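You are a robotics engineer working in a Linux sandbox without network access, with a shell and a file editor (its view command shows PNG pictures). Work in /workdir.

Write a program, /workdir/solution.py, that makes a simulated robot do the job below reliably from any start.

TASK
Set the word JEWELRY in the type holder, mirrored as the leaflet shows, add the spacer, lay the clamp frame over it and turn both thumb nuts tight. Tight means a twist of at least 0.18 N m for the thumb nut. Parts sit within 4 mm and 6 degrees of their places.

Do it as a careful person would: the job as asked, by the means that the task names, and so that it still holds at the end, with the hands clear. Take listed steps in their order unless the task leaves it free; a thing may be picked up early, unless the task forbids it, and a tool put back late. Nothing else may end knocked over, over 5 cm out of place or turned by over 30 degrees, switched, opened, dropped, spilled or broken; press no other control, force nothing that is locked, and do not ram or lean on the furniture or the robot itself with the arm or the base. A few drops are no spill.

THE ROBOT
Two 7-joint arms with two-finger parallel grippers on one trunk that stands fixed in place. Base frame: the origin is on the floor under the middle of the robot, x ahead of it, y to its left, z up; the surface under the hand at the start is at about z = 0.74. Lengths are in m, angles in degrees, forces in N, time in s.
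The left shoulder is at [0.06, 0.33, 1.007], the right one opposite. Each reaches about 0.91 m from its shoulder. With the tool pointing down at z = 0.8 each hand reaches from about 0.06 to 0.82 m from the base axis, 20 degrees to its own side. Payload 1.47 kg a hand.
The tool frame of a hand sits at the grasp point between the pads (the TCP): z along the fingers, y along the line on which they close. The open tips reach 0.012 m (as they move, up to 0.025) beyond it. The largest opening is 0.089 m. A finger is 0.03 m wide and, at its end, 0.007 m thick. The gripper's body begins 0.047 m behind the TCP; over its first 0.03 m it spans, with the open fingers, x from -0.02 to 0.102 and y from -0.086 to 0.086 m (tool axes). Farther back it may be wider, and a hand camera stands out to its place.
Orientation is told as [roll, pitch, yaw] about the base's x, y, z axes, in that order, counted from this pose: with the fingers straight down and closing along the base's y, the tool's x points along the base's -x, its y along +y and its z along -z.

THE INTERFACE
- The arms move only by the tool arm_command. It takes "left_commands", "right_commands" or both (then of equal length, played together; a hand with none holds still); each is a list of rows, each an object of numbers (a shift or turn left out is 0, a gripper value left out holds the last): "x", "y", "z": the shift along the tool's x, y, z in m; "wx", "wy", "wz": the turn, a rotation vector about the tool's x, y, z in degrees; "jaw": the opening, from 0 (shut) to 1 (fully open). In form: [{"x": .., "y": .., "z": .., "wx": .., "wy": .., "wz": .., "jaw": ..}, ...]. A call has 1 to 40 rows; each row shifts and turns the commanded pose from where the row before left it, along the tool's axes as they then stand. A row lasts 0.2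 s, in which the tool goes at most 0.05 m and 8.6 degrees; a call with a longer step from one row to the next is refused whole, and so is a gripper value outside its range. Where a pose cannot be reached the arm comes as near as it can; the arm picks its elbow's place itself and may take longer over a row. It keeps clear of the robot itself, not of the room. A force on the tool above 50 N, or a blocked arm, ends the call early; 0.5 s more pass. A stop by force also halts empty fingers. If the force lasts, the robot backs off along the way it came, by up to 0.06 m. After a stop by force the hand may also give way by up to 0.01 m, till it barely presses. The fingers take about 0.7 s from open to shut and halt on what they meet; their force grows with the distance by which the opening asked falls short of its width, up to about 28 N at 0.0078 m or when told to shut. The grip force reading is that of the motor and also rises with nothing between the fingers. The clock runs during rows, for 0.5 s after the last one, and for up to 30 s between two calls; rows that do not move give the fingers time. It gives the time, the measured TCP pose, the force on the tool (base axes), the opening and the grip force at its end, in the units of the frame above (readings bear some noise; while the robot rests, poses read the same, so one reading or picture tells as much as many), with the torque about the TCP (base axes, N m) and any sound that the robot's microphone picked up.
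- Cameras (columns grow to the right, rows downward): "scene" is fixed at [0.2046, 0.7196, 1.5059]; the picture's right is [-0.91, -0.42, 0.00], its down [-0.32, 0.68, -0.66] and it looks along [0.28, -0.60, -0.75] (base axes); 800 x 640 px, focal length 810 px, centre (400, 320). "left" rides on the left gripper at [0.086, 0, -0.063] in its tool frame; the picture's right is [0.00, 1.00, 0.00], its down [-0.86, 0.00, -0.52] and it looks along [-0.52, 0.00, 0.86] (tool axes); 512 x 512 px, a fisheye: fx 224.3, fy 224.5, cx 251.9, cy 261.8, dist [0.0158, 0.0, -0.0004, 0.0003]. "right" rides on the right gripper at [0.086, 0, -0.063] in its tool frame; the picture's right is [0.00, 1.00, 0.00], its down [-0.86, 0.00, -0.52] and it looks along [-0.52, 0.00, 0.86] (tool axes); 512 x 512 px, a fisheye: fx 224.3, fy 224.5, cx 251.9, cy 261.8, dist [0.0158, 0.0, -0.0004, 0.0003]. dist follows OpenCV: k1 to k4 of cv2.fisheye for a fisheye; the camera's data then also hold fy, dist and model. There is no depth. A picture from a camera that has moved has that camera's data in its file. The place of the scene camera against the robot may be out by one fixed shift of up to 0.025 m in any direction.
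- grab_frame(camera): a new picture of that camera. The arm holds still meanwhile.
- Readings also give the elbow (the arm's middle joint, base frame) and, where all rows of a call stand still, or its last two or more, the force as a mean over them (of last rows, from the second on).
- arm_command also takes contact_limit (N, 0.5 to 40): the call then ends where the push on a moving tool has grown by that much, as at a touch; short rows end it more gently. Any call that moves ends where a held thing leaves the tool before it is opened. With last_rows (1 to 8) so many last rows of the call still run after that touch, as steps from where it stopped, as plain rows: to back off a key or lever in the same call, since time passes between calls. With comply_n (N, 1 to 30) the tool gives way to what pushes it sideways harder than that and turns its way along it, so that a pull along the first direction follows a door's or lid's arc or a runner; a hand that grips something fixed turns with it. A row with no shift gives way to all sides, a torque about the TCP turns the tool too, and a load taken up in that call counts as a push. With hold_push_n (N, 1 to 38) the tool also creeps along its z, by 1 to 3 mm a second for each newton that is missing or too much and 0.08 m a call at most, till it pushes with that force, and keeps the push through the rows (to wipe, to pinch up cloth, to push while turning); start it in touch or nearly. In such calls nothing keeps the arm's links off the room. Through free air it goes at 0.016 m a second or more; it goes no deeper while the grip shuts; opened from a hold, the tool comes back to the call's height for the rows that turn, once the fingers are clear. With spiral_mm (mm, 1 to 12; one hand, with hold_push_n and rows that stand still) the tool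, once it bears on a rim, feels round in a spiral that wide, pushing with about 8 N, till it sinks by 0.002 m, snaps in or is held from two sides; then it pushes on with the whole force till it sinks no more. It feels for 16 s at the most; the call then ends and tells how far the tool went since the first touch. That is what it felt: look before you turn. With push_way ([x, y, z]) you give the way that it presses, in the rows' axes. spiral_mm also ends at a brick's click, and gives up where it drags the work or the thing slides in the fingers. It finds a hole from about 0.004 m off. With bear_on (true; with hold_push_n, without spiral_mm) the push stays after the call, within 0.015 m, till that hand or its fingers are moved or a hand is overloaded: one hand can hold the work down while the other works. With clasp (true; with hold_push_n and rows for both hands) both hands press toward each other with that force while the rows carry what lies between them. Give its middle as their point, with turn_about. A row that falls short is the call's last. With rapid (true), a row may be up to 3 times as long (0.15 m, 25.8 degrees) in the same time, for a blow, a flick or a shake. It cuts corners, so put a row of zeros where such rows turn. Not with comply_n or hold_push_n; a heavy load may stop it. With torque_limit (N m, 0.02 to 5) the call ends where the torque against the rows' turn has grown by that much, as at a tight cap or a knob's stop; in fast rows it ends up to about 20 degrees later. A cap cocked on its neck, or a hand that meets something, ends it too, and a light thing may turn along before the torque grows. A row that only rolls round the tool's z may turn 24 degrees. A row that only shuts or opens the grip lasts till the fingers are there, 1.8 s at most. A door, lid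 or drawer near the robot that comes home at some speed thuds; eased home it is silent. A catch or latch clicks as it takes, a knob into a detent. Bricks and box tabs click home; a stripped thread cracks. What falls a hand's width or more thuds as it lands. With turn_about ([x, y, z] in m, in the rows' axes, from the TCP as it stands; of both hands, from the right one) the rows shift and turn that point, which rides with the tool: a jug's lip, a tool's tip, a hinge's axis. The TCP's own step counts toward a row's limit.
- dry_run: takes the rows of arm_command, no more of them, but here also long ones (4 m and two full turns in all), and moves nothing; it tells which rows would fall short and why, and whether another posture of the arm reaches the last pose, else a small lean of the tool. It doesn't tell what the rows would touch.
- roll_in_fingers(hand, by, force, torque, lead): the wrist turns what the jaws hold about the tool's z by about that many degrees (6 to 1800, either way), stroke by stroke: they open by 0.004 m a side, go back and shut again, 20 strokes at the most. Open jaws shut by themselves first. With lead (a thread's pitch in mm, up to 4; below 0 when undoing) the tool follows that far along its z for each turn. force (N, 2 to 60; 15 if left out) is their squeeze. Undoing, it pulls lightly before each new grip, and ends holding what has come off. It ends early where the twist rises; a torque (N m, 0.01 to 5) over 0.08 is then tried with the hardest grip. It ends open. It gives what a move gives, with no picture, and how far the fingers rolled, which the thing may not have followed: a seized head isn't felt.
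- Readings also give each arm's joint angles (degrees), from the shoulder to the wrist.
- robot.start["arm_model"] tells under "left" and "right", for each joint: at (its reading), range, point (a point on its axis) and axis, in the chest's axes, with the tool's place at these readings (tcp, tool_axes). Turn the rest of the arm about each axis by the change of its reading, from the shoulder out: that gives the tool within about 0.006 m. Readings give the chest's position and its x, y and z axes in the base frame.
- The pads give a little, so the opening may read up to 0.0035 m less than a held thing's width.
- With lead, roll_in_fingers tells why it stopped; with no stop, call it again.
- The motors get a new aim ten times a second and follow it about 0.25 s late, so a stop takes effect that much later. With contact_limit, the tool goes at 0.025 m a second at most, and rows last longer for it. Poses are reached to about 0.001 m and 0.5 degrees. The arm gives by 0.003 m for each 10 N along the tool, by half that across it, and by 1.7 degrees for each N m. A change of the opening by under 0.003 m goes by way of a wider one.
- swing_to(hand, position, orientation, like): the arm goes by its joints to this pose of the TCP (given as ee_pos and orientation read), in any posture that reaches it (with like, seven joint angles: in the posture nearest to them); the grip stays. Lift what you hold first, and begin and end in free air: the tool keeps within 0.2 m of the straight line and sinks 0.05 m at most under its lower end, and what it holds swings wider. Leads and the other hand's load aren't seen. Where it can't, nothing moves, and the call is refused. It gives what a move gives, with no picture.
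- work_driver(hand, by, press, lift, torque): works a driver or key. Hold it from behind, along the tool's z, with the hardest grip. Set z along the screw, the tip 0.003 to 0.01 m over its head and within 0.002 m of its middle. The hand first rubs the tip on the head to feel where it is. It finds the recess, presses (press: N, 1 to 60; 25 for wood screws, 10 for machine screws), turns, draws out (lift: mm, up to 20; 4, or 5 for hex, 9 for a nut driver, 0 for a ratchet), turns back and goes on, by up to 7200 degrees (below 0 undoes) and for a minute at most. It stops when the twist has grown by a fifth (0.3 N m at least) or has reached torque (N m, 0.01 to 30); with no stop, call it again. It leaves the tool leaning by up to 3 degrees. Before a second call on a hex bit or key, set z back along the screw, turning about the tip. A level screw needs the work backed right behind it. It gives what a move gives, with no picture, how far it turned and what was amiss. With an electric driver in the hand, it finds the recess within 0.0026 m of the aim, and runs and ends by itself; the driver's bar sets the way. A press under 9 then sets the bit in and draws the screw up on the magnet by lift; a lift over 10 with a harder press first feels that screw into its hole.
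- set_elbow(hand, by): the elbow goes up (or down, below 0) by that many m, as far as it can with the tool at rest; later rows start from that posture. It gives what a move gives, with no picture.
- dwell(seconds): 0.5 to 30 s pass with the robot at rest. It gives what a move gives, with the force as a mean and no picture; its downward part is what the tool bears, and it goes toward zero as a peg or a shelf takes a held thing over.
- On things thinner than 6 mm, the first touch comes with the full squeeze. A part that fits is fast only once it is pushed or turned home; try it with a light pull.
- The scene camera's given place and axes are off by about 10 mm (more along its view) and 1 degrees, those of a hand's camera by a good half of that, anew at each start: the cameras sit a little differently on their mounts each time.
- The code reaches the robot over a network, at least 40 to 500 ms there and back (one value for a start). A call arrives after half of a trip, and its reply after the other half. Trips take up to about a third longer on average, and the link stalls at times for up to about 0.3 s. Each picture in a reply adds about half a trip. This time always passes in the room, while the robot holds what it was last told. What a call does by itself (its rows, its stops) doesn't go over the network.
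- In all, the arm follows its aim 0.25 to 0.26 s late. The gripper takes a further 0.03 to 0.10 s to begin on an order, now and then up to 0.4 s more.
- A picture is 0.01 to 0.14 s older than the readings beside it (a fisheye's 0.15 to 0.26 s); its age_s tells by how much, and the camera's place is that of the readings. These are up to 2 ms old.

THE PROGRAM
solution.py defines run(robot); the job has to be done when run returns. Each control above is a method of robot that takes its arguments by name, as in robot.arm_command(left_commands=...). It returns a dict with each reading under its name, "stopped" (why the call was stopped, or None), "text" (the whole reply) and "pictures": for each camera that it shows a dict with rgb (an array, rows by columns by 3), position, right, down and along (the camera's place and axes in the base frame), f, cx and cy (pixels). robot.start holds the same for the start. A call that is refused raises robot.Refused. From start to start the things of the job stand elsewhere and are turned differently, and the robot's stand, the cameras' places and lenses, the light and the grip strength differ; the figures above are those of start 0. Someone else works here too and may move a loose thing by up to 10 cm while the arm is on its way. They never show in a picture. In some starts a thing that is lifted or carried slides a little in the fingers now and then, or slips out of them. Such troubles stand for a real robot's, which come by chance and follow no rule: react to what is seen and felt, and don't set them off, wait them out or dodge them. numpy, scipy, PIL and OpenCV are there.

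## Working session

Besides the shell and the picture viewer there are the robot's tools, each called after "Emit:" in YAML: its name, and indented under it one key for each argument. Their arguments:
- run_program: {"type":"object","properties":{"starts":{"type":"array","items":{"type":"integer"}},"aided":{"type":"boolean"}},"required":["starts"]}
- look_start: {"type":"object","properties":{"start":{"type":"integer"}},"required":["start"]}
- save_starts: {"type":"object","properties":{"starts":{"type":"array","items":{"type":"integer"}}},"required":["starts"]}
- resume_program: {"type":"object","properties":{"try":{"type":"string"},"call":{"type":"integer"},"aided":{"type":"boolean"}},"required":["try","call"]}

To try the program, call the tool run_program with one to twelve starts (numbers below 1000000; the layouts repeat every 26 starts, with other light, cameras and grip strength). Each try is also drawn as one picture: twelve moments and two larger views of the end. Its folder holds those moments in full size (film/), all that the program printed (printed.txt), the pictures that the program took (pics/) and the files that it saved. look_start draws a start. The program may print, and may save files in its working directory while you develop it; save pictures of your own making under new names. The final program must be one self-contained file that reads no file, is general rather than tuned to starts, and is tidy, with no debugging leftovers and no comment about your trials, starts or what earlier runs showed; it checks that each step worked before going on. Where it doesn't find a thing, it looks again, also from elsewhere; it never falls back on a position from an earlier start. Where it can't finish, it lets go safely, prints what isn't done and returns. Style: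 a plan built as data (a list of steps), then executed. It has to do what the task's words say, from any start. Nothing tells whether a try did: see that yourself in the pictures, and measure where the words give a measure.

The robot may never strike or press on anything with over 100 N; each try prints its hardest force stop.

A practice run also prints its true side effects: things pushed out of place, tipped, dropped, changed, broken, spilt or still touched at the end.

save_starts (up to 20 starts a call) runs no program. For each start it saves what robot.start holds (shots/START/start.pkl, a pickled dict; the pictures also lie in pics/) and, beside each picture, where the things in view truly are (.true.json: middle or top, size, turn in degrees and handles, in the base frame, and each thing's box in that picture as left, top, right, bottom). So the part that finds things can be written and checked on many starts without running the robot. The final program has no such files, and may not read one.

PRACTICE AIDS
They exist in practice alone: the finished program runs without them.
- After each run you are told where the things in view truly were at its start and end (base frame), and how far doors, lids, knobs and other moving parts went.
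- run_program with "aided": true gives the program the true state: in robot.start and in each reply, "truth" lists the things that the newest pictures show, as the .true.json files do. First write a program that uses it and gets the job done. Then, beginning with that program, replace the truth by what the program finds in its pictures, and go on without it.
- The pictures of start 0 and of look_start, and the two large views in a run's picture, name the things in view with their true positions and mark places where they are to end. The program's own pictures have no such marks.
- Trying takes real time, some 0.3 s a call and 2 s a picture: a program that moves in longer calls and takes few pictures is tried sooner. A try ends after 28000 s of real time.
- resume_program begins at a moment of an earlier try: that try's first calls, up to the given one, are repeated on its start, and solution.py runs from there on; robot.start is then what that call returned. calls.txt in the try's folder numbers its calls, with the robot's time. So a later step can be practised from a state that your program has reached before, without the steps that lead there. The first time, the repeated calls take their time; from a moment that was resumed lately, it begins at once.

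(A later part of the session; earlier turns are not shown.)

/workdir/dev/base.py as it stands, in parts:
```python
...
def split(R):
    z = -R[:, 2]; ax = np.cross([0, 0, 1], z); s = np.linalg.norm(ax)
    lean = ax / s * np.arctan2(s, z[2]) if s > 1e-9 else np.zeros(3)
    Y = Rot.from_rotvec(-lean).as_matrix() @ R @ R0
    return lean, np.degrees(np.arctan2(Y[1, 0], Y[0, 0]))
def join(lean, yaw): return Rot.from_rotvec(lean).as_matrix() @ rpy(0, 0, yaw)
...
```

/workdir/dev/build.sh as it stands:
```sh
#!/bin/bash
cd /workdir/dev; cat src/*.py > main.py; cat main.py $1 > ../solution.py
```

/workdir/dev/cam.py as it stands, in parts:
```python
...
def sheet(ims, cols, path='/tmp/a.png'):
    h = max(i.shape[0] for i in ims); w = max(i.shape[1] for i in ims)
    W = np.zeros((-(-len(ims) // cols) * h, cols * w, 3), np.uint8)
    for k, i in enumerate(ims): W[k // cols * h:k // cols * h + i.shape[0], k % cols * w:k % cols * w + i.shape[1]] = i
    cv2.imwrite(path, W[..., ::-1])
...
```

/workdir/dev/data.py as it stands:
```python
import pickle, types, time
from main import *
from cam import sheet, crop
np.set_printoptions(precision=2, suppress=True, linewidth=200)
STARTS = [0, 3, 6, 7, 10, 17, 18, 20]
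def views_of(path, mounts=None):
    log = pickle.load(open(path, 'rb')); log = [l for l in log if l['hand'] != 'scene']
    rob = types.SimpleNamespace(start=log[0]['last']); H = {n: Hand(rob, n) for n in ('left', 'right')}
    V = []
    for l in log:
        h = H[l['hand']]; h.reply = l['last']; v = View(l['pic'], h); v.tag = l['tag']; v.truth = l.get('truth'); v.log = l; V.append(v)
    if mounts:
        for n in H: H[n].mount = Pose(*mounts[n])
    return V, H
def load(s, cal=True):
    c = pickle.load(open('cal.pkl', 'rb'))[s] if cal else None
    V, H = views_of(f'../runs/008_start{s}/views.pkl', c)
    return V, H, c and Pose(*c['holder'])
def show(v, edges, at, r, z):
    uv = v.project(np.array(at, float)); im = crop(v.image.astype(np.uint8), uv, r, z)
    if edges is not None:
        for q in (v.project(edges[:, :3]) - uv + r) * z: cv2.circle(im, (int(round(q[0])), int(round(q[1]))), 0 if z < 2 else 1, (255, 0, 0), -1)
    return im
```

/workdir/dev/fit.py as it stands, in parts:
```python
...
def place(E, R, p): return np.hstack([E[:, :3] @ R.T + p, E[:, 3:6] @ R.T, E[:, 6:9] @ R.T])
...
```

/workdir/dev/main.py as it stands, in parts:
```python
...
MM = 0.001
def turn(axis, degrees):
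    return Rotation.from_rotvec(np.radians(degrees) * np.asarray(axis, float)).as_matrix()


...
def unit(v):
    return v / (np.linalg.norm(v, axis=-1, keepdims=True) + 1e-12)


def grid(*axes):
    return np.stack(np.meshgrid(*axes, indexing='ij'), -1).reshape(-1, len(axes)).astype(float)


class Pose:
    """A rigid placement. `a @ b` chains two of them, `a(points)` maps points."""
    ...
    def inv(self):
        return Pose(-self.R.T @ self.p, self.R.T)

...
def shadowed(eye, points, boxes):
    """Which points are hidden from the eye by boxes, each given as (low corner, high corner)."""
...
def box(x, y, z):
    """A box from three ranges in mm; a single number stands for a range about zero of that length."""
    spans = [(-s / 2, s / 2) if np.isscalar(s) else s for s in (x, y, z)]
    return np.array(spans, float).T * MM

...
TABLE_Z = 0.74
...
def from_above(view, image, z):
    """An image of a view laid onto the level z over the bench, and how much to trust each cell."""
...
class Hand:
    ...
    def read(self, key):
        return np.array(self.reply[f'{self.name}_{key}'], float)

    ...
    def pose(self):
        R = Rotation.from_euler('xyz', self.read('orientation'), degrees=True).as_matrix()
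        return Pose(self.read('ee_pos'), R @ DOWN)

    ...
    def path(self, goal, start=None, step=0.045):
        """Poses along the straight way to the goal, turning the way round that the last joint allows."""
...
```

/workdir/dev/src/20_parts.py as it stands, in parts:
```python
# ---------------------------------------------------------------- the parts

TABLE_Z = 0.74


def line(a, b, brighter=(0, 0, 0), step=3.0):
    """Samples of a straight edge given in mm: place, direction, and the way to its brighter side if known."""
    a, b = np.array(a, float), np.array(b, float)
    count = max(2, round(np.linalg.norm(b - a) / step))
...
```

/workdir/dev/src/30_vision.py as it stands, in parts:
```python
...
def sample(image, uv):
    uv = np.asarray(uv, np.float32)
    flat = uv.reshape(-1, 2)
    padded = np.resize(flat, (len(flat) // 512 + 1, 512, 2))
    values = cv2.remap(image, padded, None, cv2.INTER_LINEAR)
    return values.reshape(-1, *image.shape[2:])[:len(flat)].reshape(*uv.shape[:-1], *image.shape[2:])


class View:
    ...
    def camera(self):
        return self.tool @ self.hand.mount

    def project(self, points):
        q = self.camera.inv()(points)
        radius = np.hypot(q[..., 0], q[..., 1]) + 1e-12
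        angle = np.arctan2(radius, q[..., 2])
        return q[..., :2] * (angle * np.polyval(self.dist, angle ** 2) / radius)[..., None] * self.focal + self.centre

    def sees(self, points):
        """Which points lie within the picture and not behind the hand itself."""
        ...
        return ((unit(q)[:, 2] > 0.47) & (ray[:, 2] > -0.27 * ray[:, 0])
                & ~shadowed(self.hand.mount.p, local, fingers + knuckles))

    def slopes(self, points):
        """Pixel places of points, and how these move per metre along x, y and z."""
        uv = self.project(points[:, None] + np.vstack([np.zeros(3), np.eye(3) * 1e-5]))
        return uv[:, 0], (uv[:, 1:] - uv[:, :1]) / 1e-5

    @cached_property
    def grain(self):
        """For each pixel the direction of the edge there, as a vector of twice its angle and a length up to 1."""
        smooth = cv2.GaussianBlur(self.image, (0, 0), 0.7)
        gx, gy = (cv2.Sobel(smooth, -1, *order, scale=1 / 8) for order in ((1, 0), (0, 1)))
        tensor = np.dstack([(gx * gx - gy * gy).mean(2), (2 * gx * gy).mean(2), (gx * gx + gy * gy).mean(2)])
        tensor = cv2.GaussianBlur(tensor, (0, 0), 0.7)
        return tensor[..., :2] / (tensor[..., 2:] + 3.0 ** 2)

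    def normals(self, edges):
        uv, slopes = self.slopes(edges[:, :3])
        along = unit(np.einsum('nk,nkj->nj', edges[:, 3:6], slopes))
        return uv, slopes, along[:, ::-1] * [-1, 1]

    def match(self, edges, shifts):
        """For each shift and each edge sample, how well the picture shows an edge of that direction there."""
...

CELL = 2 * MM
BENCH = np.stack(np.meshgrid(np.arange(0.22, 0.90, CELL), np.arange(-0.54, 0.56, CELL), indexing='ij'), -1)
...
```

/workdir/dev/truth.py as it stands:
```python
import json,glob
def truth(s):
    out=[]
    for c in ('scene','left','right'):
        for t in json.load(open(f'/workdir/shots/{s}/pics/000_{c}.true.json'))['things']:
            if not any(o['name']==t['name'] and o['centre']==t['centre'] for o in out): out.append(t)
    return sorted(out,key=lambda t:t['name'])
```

View /tmp/a.png

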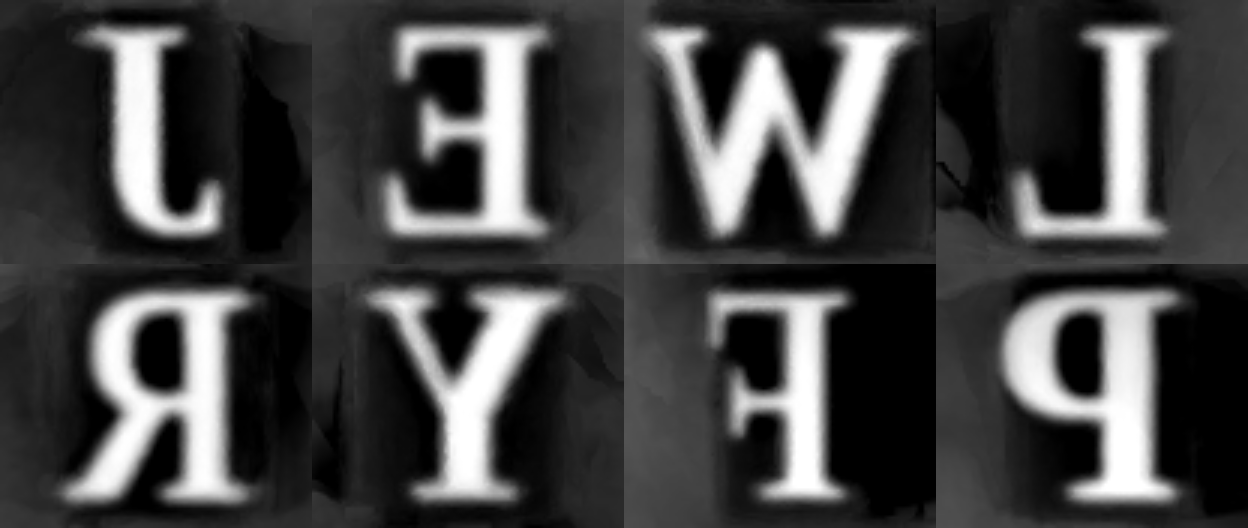

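View /tmp/b.png

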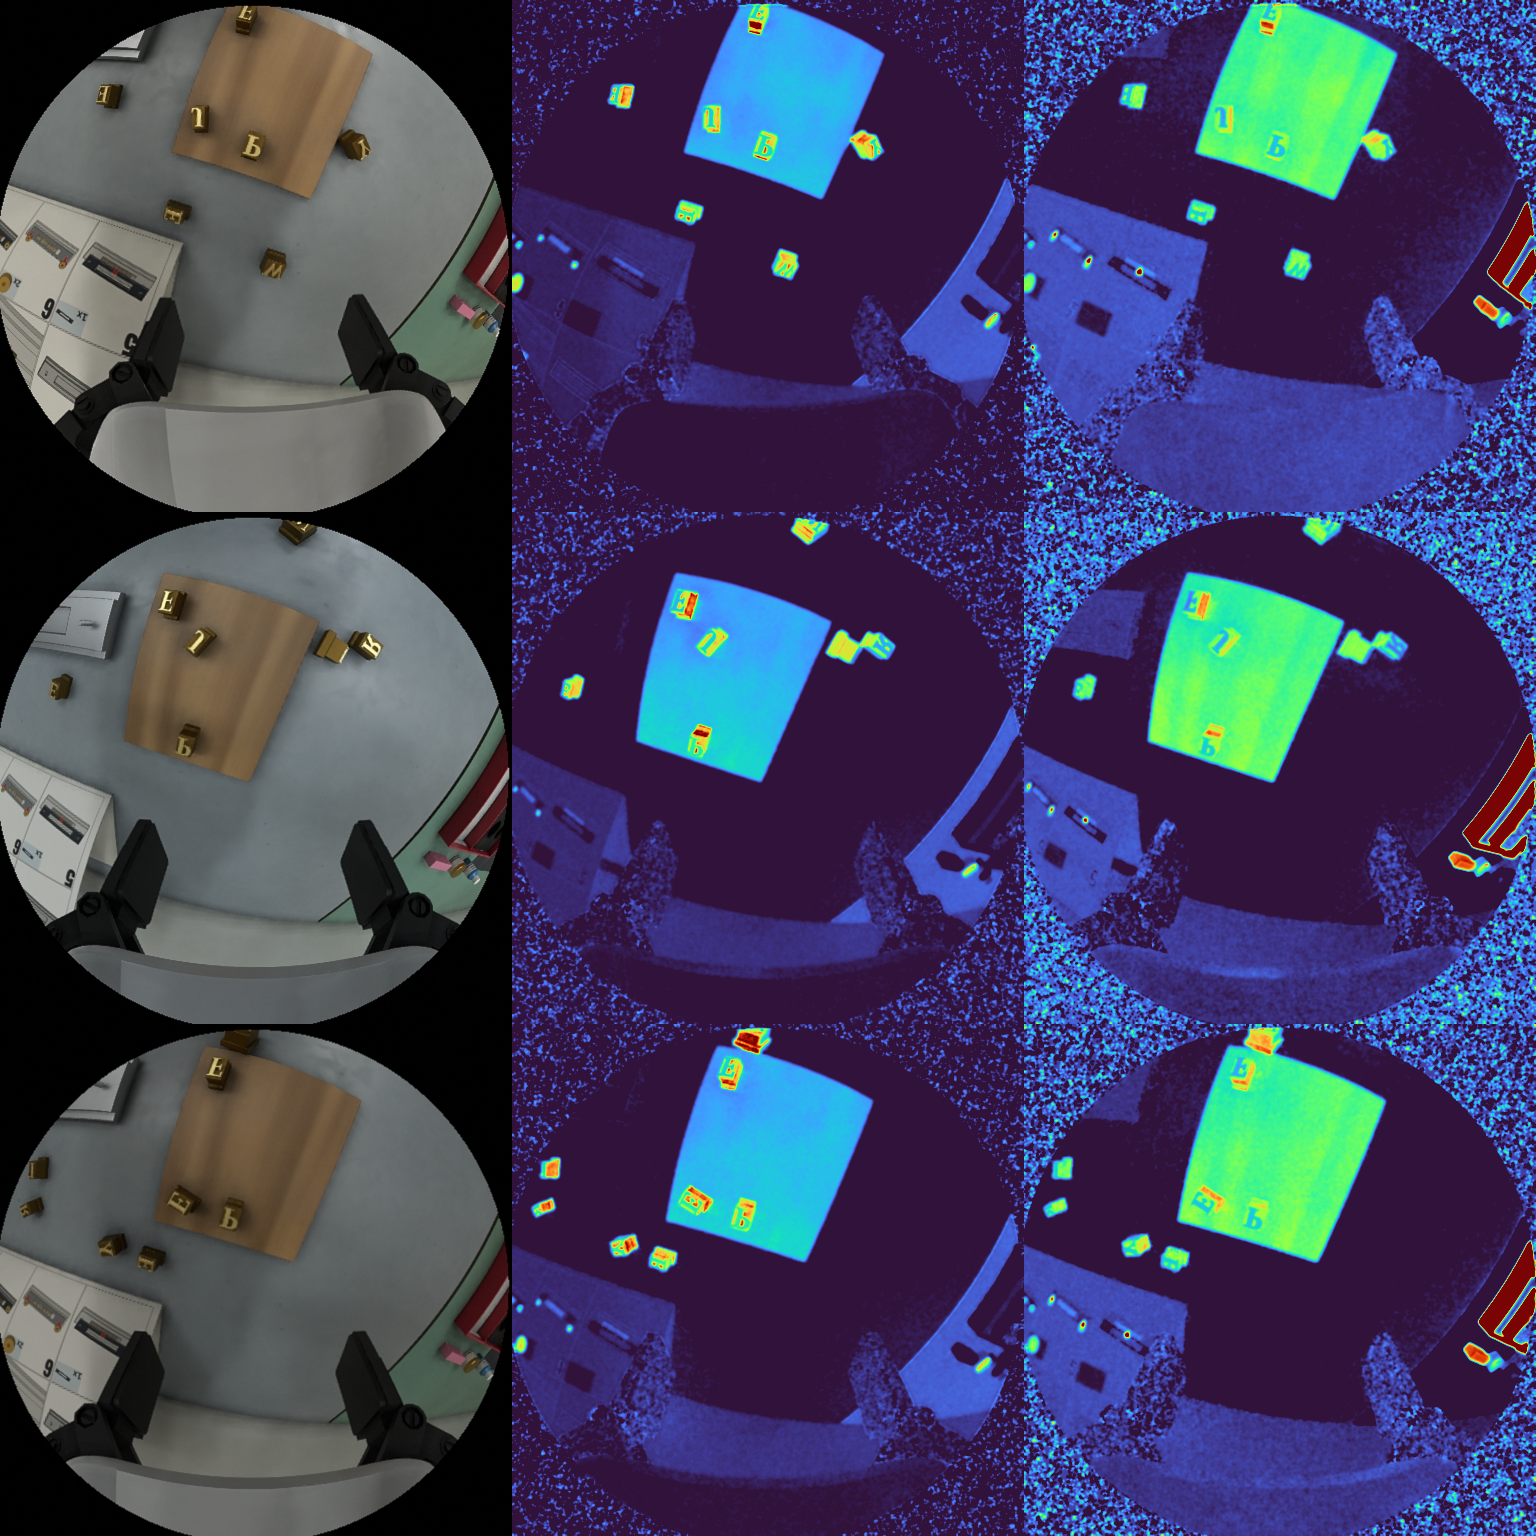

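```bash
cd /workdir/dev; cat > d5.py <<'E'
from data import *
from truth import truth
for s in range(26):
    T=truth(s); l=[t for t in T if t['name']=='leaflet']; h=[t for t in T if t['name']=='type holder'][0]; b=[t for t in T if t['name']=='type board']
    o=[(t['name'],t['centre'][:2],t['foot_top_z'][1]) for t in T if t['foot_top_z'][1]>0.795 and t['name']!='leaflet']
    print(s,h['centre'][:2],[(t['centre'][:2],t['yaw']) for t in l],[(t['centre'][:2],t['yaw']) for t in b],o)
ims=[]
for s in (0,6,18):
    V,H,hol=load(s); S=[v for v in V if v.tag=='survey']
    num=0;den=1e-3
    for v in S:
        im,tr=from_above(v,v.image,TABLE_Z); num=num+im*tr[...,None]; den=den+tr
    ims.append(cv2.resize(np.clip(num/den[...,None]*1.3,0,255).astype(np.uint8)[::-1,::-1],None,fx=1.5,fy=1.5))
sheet(ims,2)
E
python d5.py
```

```text
0 [0.534, 0.1] [] [([0.564, 0.33], -90.0)] []Traceback (most recent call last):
  File "/workdir/dev/d5.py", line 4, in <module>
    T=truth(s); l=[t for t in T if t['name']=='leaflet']; h=[t for t in T if t['name']=='type holder'][0]; b=[t for t in T if t['name']=='type board']
                                                            ~~~~~~~~~~~~~~~~~~~~~~~~~~~~~~~~~~~~~~~~~~^^^
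IndexError: list index out of range
```

View /tmp/a.png

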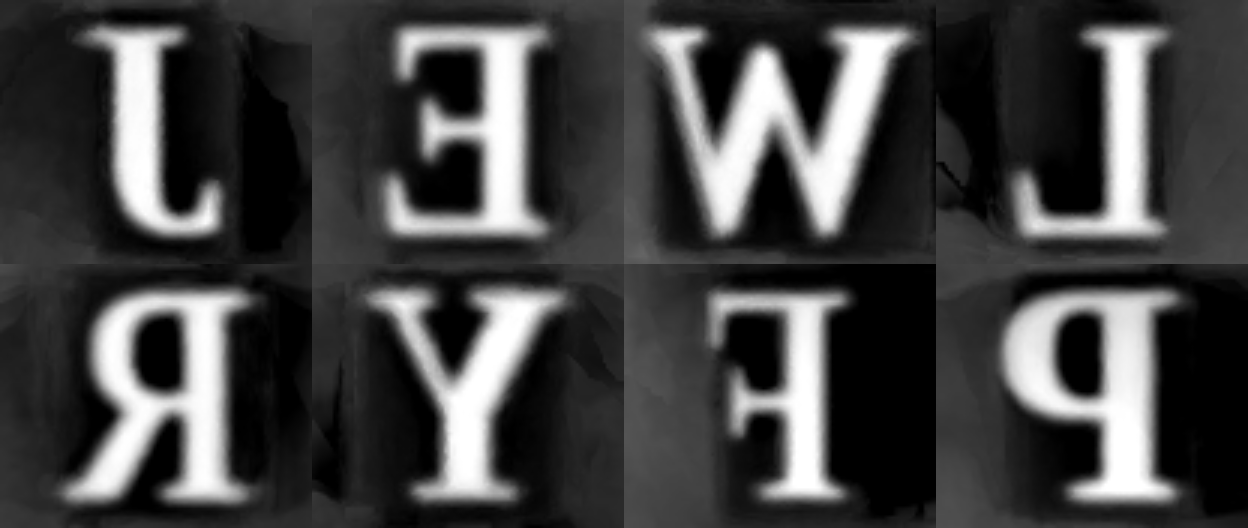

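```bash
cd /workdir/dev; cat > d5.py <<'E'
from data import *
for s in STARTS:
    V,H,hol=load(s); T={t['name']:t for v in V for t in v.truth}
    o=[(t['name'],t['centre'][:2],t['foot_top_z'][1]) for t in T.values() if t['foot_top_z'][1]>0.795 and t['name']!='leaflet']
    print(s,[(k,T[k]['centre'][:2],T[k]['yaw']) for k in ('type holder','leaflet','type board') if k in T],o)
ims=[]
for s in (0,6,18,10):
    V,H,hol=load(s); S=[v for v in V if v.tag=='survey']
    num=0;den=1e-3
    for v in S:
        im,tr=from_above(v,v.image,TABLE_Z); num=num+im*tr[...,None]; den=den+tr
    ims.append(cv2.resize(np.clip(num/den[...,None]*1.3,0,255).astype(np.uint8)[::-1,::-1],None,fx=1.5,fy=1.5))
sheet(ims,2)
E
python d5.py
```

```text
0 [('type holder', [0.534, 0.1], -90.0), ('leaflet', [0.872, 0.138], -88.0), ('type board', [0.564, 0.33], -90.0)] []
3 [('type holder', [0.534, 0.05], -90.0), ('leaflet', [0.845, 0.06], -91.0), ('type board', [0.566, 0.31], -90.0)] []
6 [('type holder', [0.634, 0.05], -90.0), ('leaflet', [0.941, -0.02], -89.0), ('type board', [0.664, 0.28], -90.0)] []
7 [('type holder', [0.534, 0.05], -90.0), ('leaflet', [0.846, 0.086], -89.0), ('type board', [0.551, 0.32], -92.0)] []
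10 [('type holder', [0.534, -0.05], -90.0), ('leaflet', [0.839, -0.046], -98.0), ('type board', [0.564, 0.18], -90.0)] []
17 [('type holder', [0.534, 0.1], -90.0), ('leaflet', [0.831, 0.078], -89.0), ('type board', [0.566, 0.317], -88.0)] []
18 [('type holder', [0.584, 0.05], -90.0), ('leaflet', [0.913, 0.056], -88.0), ('type board', [0.616, 0.309], -88.0)] []
20 [('type holder', [0.534, 0.0], -90.0), ('leaflet', [0.84, -0.115], -87.0), ('type board', [0.564, 0.23], -90.0)] []
```

View /tmp/a.png

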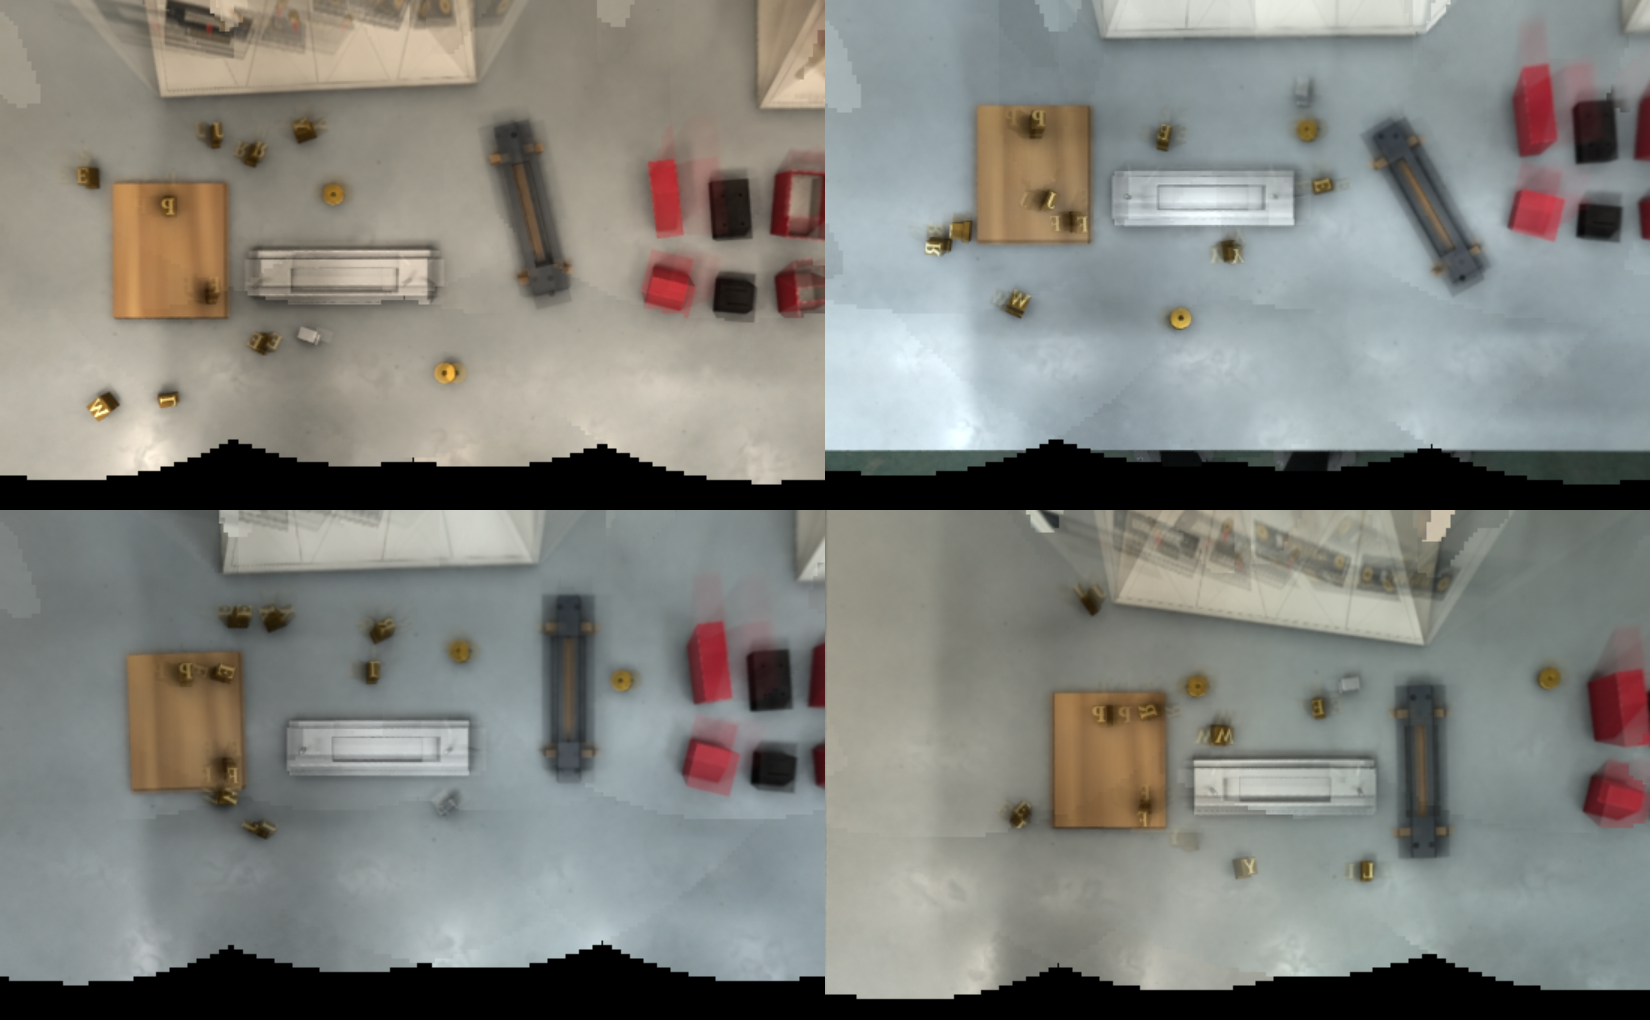

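```bash
cd /workdir/dev; python - <<'E'
import pickle, numpy as np, cv2
g=pickle.load(open('glyphs.pkl','rb'))
W=dict(j=12,e=15,w=23,l=14,r=17,y=18,f=13,p=16)
rows=[[] for _ in range(19)]
for k,w in W.items():
    im=g[k]; n=w-1
    x0=int((13-n/2)*4); y0=int((11-9.5)*4)
    c=im[y0:y0+76,x0:x0+4*n].reshape(19,4,n,4).mean((1,3))
    for r in range(19): rows[r].append(''.join('.' if v<0.27 else '+' if v<0.68 else '#' for v in c[r]))
for r in rows: print(' '.join(r))
d=pickle.load(open('../shots/0/start.pkl','rb'))
for h in ('left','right'): print([ (j['range']) for j in d['arm_model'][h]['joints']] if 'joints' in d['arm_model'][h] else d['arm_model'][h])
E
grep -h -A1 '"type holder"' /dev/null; python - <<'E'
import sys; sys.path.insert(0,'/workdir/dev')
from truth import truth
for s in range(26):
    T=truth(s); print(s,[t['centre'][:2] for t in T if t['name']=='type holder'],[(t['centre'][:2],t['yaw']) for t in T if t['name']=='clamp frame'],end=' | ')
E
```

```text
........... ..++++++++++++ +..................... ............. ........+++++++. .++++....+++++++. ............ ...............
++####++... .+##########++ +###+..........+#####+ ......+####++ ....++#########+ ++###+...+#####++ +##+++####++ ..+++########++
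.+####+.... .+#+++++####+. +##+.....++.....+###++ .......+###+. ...+###+++####+. .+##+.....#####+. +++++++##+.. .+###++++###+..
..####..... .++.....+###.. ++#+....+##.....+###+. .......+###.. ...###+...+##+.. ..+#+.....####+.. +.....+##+.. +###+...+###+..
..####..... .++.....+###.. .+#+....###.....####.. .......+###.. ..+###....+##+.. ...+#....+###+... +.....+##+.. +###+...+###+..
..####..... ........+###.. ..+#...+###+...+###+.. .......+###.. ..+###....+##+.. ...+#+...####+... +.....+##+.. ####+...+###+..
..####..... ........+###.. ..+#+..+####...+###+.. .......+###.. ..+###....+##+.. ....+#..+###+.... ......+##+.. +###+...+###+..
..####..... ...++...+###.. ..+#+..#####+..####... .......+###.. ...###+...+##+.. ....+#++####+.... ..+...+##+.. +###+...+###+..
..####..... ...+#+++####.. ..+#+.+#####+.+###+... .......+###.. ...+##+...+##+.. .....+#####+..... ..+...+##+.. +####...+###+..
..####..... ...+########.. ...++.+###+++.+###+... .......+###.. ....####++###+.. .....+#####+..... ..#+++###+.. .+###+++####+..
..####..... ...+++.+####.. ...+#+####.+#+####.... .......+###.. .....########+.. ......+###+...... .+##++###+.. ..+#########+..
..####..... ...+....+##+.. ...+#####+.+#####+.... .......+###.. .....###+.+##+.. ......+###+...... .++...+##+.. ....++++####+..
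..####..... ........+##+.. ...+#####...+####+.... .......+###.. ....+###..+##+.. ......+###+...... ..+...+##+.. ........+###+..
..####..... ++......+##+.. ....+###+...+####..... ++.....+###.. ...+###+..+##+.. ......+###+...... ......+##+.. ........+###+..
..+###...++ ++......+##+.. ....+###+....###+..... ++.....+###.. ...####...+##+.. ......+###+...... ......+##+.. ........+###+..
..+###...#+ +#......+###.. ....+###.....+##+..... ++.....+###.. ..+###+...+##+.. ......+###+...... ......+##+.. ........+###+..
...+##+++#+ +#++++++####+. .....##+.....+##+..... +#++++++###+. .+###+....####+. .....++###+...... .....+####.. ......++#####+.
....++####+ +###########++ .....+#+......++...... +###########+ +####+..++####++ ....++####+++.... ....++####++ .....+########+
........... ............+. ...................... .++++++++++++ .+++......+++++. ................. ............ .......+++++++.
{'at': [50.75, -33.8, -27.83, 124.69, -15.08, 86.09, -151.87], 'range': [[-175.0, 175.0], [-116.0, 118.0], [-175.0, 175.0], [-3.0, 181.0], [-175.0, 175.0], [-95.0, 178.0], [-175.0, 175.0]], 'point': [[0.06, 0.33, 0.0], [0.06, 0.33, 0.0], [-0.0431, 0.4562, 0.2435], [0.0003, 0.4419, 0.2693], [0.3157, 0.2962, 0.3205], [0.3157, 0.2962, 0.3205], [0.3827, 0.2604, 0.2235]], 'axis': [[0.0, 0.0, -1.0], [0.7744, 0.6327, 0.0], [0.352, -0.4308, -0.831], [0.4393, 0.86, -0.2597], [-0.8799, 0.4702, 0.0684], [0.4713, 0.882, -0.0002], [0.0002, 0.0001, 1.0]], 'slides': [False, False, False, False, False, False, False], 'tcp': [0.3826, 0.2604, 0.0737], 'tool_axes': [[-1.0, -0.0003, 0.0002], [-0.0003, 1.0, -0.0001], [-0.0002, -0.0001, -1.0]]}
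{'at': [38.2, -6.58, 3.74, 110.0, 0.44, 76.56, -138.21], 'range': [[-175.0, 175.0], [-116.0, 118.0], [-175.0, 175.0], [-3.0, 181.0], [-175.0, 175.0], [-95.0, 178.0], [-175.0, 175.0]], 'point': [[0.06, -0.33, 0.0], [0.06, -0.33, 0.0], [0.0336, -0.3508, 0.2911], [0.0724, -0.3159, 0.2971], [0.3337, -0.0814, 0.2929], [0.3337, -0.0814, 0.2929], [0.3904, -0.0307, 0.1959]], 'axis': [[0.0, 0.0, 1.0], [-0.6184, 0.7859, 0.0], [-0.0901, -0.0709, 0.9934], [-0.6679, 0.7442, -0.0075], [0.725, 0.6484, -0.2323], [-0.6666, 0.7454, 0.0], [0.0, 0.0, -1.0]], 'slides': [False, False, False, False, False, False, False], 'tcp': [0.3904, -0.0307, 0.0461], 'tool_axes': [[-1.0, -0.0004, 0.0], [-0.0004, 1.0, 0.0], [0.0, 0.0, -1.0]]}
0 [[0.534, 0.1]] [([0.613, -0.147], 13.0)] | 1 [] [([0.625, -0.275], 3.0)] | 2 [[0.534, -0.05]] [([0.461, -0.348], 8.0)] | 3 [[0.534, 0.05]] [([0.594, -0.256], -26.0)] | 4 [[0.584, 0.05]] [([0.513, -0.237], 6.0)] | 5 [[0.584, 0.0]] [([0.572, -0.21], -25.0)] | 6 [[0.634, 0.05]] [([0.623, -0.243], 30.0)] | 7 [[0.534, 0.05]] [([0.603, -0.221], 5.0)] | 8 [[0.584, 0.0]] [([0.653, -0.289], -8.0)] | 9 [[0.534, -0.05]] [([0.666, -0.314], -23.0)] | 10 [[0.534, -0.05]] [([0.547, -0.236], 1.0)] | 11 [[0.534, -0.05]] [([0.483, -0.279], 11.0)] | 12 [[0.584, 0.0]] [([0.508, -0.244], 7.0)] | 13 [[0.584, 0.05]] [([0.652, -0.178], 1.0)] | 14 [[0.584, 0.0]] [([0.705, -0.264], 6.0)] | 15 [[0.534, 0.0]] [([0.629, -0.247], -10.0)] | 16 [[0.584, 0.0]] [([0.675, -0.289], 20.0)] | 17 [[0.534, 0.1]] [([0.552, -0.164], -5.0)] | 18 [] [([0.657, -0.2], 0.0)] | 19 [[0.584, 0.05]] [([0.594, -0.175], -5.0)] | 20 [[0.534, 0.0]] [([0.483, -0.263], 3.0)] | 21 [[0.534, 0.0]] [([0.471, -0.265], -23.0)] | 22 [[0.534, -0.05]] [([0.514, -0.306], -16.0)] | 23 [[0.534, 0.05]] [([0.451, -0.244], -3.0)] | 24 [[0.534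, -0.05]] [([0.518, -0.341], 1.0)] | 25 [[0.584, 0.0]] [([0.599, -0.297], 7.0)] | 
```

```bash
cd /workdir/dev; python - <<'E'
import pickle, numpy as np, cv2
g=pickle.load(open('glyphs.pkl','rb'))
W=dict(j=12,e=15,w=23,l=14,r=17,y=18,f=13,p=16)
rows=[[] for _ in range(18)]
for k,w in W.items():
    im=g[k]; n=w-2
    x0=int((13-n/2)*4); y0=int((11-9)*4)
    c=im[y0:y0+72,x0:x0+4*n].reshape(18,4,n,4).mean((1,3))
    for r in range(18): rows[r].append(''.join('.' if v<0.3 else '+' if v<0.7 else '#' for v in c[r]))
art='\n'.join(' '.join(r) for r in rows); print(art)
open('src/20_parts.py','w').write('''# ---------------------------------------------------------------- the parts

TABLE_Z = 0.74
POCKET_END, POCKET_FLOOR, DECK, STUD, STUD_TOP = 64 * MM, 14 * MM, 21 * MM, 99 * MM, 38 * MM

TYPE_WIDTHS = dict(J=11.9, E=14.9, W=23.3, L=13.7, R=16.8, Y=17.8, F=13.0, P=15.9)
TYPE_FACES = """
'''+art+'''
"""


def line(a, b, brighter=(0, 0, 0), step=2.5):
    """Samples of a straight edge given in mm: place, direction, and the way to its brighter side if known."""
    a, b = np.array(a, float), np.array(b, float)
    count = max(2, round(np.linalg.norm(b - a) / step))
    places = a + (np.arange(count)[:, None] + 0.5) / count * (b - a)
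    return np.hstack([places * MM, np.tile(unit(b - a), (count, 1)), np.tile(brighter, (count, 1))])


def rectangle(length, width, z, outside=0, step=2.5):
    x, y = length / 2, width / 2
    return np.vstack([line((-x, s * y, z), (x, s * y, z), outside * s * Y, step) for s in (-1, 1)]
                     + [line((s * x, -y, z), (s * x, y, z), outside * s * X) for s in (-1, 1)])


def posts(length, width, low, high):
    return np.vstack([line((x, y, low), (x, y, high)) for x, y in grid((-1, 1), (-1, 1)) * (length, width) / 2])


def circle(x, z, diameter, outside=0, count=24):
    out = np.array([turn(Z, a)[:, 0] for a in np.arange(count) * 360 / count])
    return np.hstack([([x, 0, z] + out * diameter / 2) * MM, np.cross(Z, out), outside * out])


def placed(edges, pose):
    return np.hstack([pose(edges[:, :3]), edges[:, 3:6] @ pose.R.T, edges[:, 6:] @ pose.R.T])


class Shape:
    """A part's edges and the boxes that fill it, about the middle of its underside."""
    face = None
    rests = (np.eye(3),)

    def __init__(self, name, edges, boxes):
        self.name, self.edges, self.boxes = name, np.vstack(edges), boxes
        self.size = np.ptp(np.vstack(boxes), axis=0)
        self.middle = Z * self.size[2] / 2
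        self.corners = np.vstack([grid(*b.T) for b in boxes])

    def seen(self, view, pose):
        edges = placed(self.edges[~shadowed(pose.inv()(view.camera.p), self.edges[:, :3], self.boxes)], pose)
        return edges[view.sees(edges[:, :3])]

    def resting(self, R, place, level):
        """The pose with the axes R that has its middle over the place and its lowest corner at the level."""
        return Pose([*(place[:2] - (R @ self.middle)[:2]), level - (self.corners @ R[2]).min()], R)


class Block(Shape):
    """A letter or the spacer: a body on a longer foot. It may stand, lie on a side or an end, or stand on its head."""
    rests = (np.eye(3), turn(Y, 90), turn(X, 101.4), turn(X, 180))
    BODY, FOOT, FOOT_TOP = 20.85, 26.8, 7.6

    def __init__(self, name, width, height, face=None):
        w = width - 0.45
        edges = [rectangle(w, self.FOOT, 0), rectangle(w, self.FOOT, self.FOOT_TOP), rectangle(w, self.BODY, height),
                 posts(w, self.FOOT, 0, self.FOOT_TOP), posts(w, self.BODY, self.FOOT_TOP, height)]
        boxes = [box(w, self.FOOT, (0, self.FOOT_TOP)), box(w, self.BODY, (0, height))]
        super().__init__(name, edges, boxes)
        self.width, self.face = width * MM, face


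def letters():
    faces = zip(*(row.split() for row in TYPE_FACES.split('\\n')[1:-1]))
    for (name, width), rows in zip(TYPE_WIDTHS.items(), faces):
        face = np.array([['.+#'.index(c) for c in row] for row in rows], np.float32)
        yield name, Block(name, width, 22.5, cv2.resize(face, None, fx=2, fy=2))


LETTERS = dict(letters())
SPACER = Block('spacer', 14.2, 21.1)
NUT = Shape('thumb nut', [circle(0, 14, 26.3), circle(0, 14, 6.25, 1, 10), circle(0, 4.65, 26.3)],
            [box(*26.3 * turn(Z, a)[:2, 0], (4.65, 14)) for a in (10, 27, 45, 63, 80)] + [box(11, 11, (0, 14))])
FRAME = Shape('clamp frame', [rectangle(228, 44, 8, step=6), rectangle(129.7, 23.1, 8, step=6),
                              circle(-99, 8, 7.7, 1, 10), circle(99, 8, 7.7, 1, 10)], [box(228, 44, (0, 8))])
HOLDER = Shape('type holder', [rectangle(130.4, 30.4, 21, 1, step=4), rectangle(240, 51.2, 21, step=6)]
               + [line((-120, y, 13.8), (120, y, 13.8), step=6) for y in (-34.4, 34.4)],
               [box(240, 51.2, (0, 21)), box(240, 69, (0, 13.8))])

''')
s=open('src/30_vision.py').read()
s=s.replace('''    def normals(self, edges):''','''    @cached_property
    def tint(self):
        """For each pixel its redness, its yellowness and its lightness, as logarithms against the grey around."""
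        level = np.log(cv2.GaussianBlur(self.image, (0, 0), 0.8) + 3)
        level -= np.median(level[(np.abs(level[..., 0] - level[..., 2]) < 0.45) & (level[..., 1] > 3.8)], 0)
        return np.dstack([level[..., 0] - level[..., 1], level[..., 1] - level[..., 2], level[..., 1]])

    def normals(self, edges):''')
s=s.replace('''CELL = 2 * MM''','''def read_face(views, shape, pose):
    """How well the top of a block at this pose shows the shape's letter, from -1 to 1."""
    rows, columns = np.add(shape.face.shape, 4)
    places = grid(np.arange(rows) - (rows - 1) / 2, np.arange(columns) - (columns - 1) / 2) * 0.5
    points = pose(np.c_[places[:, 1], -places[:, 0], np.full(len(places), 24.8)] * MM)
    scores = []
    for view in views:
        if unit(view.camera.p - points[0]) @ pose.R[:, 2] > 0.45 and view.sees(points[::23]).mean() > 0.85:
            patch = sample(view.image[..., 1], view.project(points)).reshape(rows, columns)
            scores.append(cv2.matchTemplate(patch, shape.face, cv2.TM_CCOEFF_NORMED).max())
    return np.mean(sorted(scores)[-2:]) if scores else 0.0


CELL = 2 * MM''')
open('src/30_vision.py','w').write(s)
E
./build.sh; cat > d6.py <<'E'
from data import *
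def mosaic(views, pick, z):
    num=0;den=1e-3
    for v in views:
        im,tr=from_above(v,pick(v),z); num=num+im*tr; den=den+tr
    return num/den
ims=[]
for s in (6,18,10):
    V,H,hol=load(s); S=[v for v in V if v.tag in('survey','calib')]
    t=time.time()
    b=mosaic(S,lambda v:np.clip((v.tint[...,1]-0.48)/0.15,0,1),TABLE_Z+0.014); b=cv2.GaussianBlur(b,(0,0),2.5)
    e=mosaic(S,lambda v:np.linalg.norm(v.grain,axis=2),TABLE_Z+0.014); e=cv2.GaussianBlur(e,(0,0),3)
    print(time.time()-t)
    for m,k in ((b,255),(e,500)): ims.append(cv2.resize(cv2.applyColorMap(np.clip(m*k,0,255).astype(np.uint8),cv2.COLORMAP_TURBO)[::-1,::-1,::-1],None,fx=1.3,fy=1.3))
sheet(ims,2)
E
python d6.py
```

```text
+++++++... .++++++++++++ ++++...........++++++ ......++++++ .....++++++++++ +++++...++++++++ +++++++++++ ...+++++++++++
+####++... +###+++#####+ ###+...........+####+ ......+####+ ...+##########+ +###+....+####++ ##++++###++ .++###+#####++
.+###+.... +#+....+###+. +##.....+#.....+###+. .......###+. ...###+..+###+. ..##.....+####+. +.....###.. +###+...####..
.+###+.... ++......###+. .+#....+##+....+###+. .......+##+. ..+##+....###.. ..+#+....+###+.. +.....###.. ####....###+..
.+###+.... .+......###+. .+#+...+###....+###+. .......+##+. ..+##+....###+. ...#+...+####... +.....###.. ####....####..
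.+###+.... ........###+. .+#+...####....####.. .......+##+. ..+##+....###+. ...+#+..+###+... ......###.. ###+....####..
.+###+.... ...+....###+. ..++..+####+..+###+.. .......+##+. ..+##+....###+. ....++.+####.... ......###.. ####....####..
.+###+.... ..+++..+###+. ..+#..+####+..+###+.. .......+##+. ..+###....###+. ....+#+####+.... .++...###.. ####....####..
.+###+.... ..+########+. ..+#+.####+#..+###... .......+##+. ...+##++.+###+. .....######..... .++..+###.. +###+...####..
.+###+.... ..+#++++###+. ..+#++###++#++###+... .......+##+. ....+########+. .....+####+..... .+#######.. .+####+#####..
.+###+.... ...+...+###+. ...+#####..+#+###+... .......+##+. ....+###++###+. ......####...... .+++.+###.. ..+++#######..
.+###+.... ........###+. ...+####+..+#####.... .......+##+. ....+##+..###+. ......####...... .++...###.. .......+####..
.+###+.... ........###+. ...+####+...####+.... +......+##+. ...+###...###+. ......###+...... ......###.. ........####..
.+###+...+ +.......###+. ...+####....+###+.... +......+##+. ...###+...###+. ......###+...... ......###.. ........####..
..###+...+ #+......###+. ....+##+....+###..... ++.....+##+. ..+###....###+. ......###+...... ......###.. ........####..
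..+##+..+# #+.....+###+. ....+##+.....##+..... ++.....###+. .+###+...+###+. .....+####...... ......###+. .......+####..
...+###### ############+ ....+##......+#+..... ###++######+ +####...++###++ ....++####++.... ....+####+. .....++######+
.....+++++ +++++++++++++ .....++......++...... ++++++++++++ ++++....+++++++ ....++++++++.... ....+++++++ .....+++++++++
1.284221887588501
1.202221393585205
1.243062973022461
```

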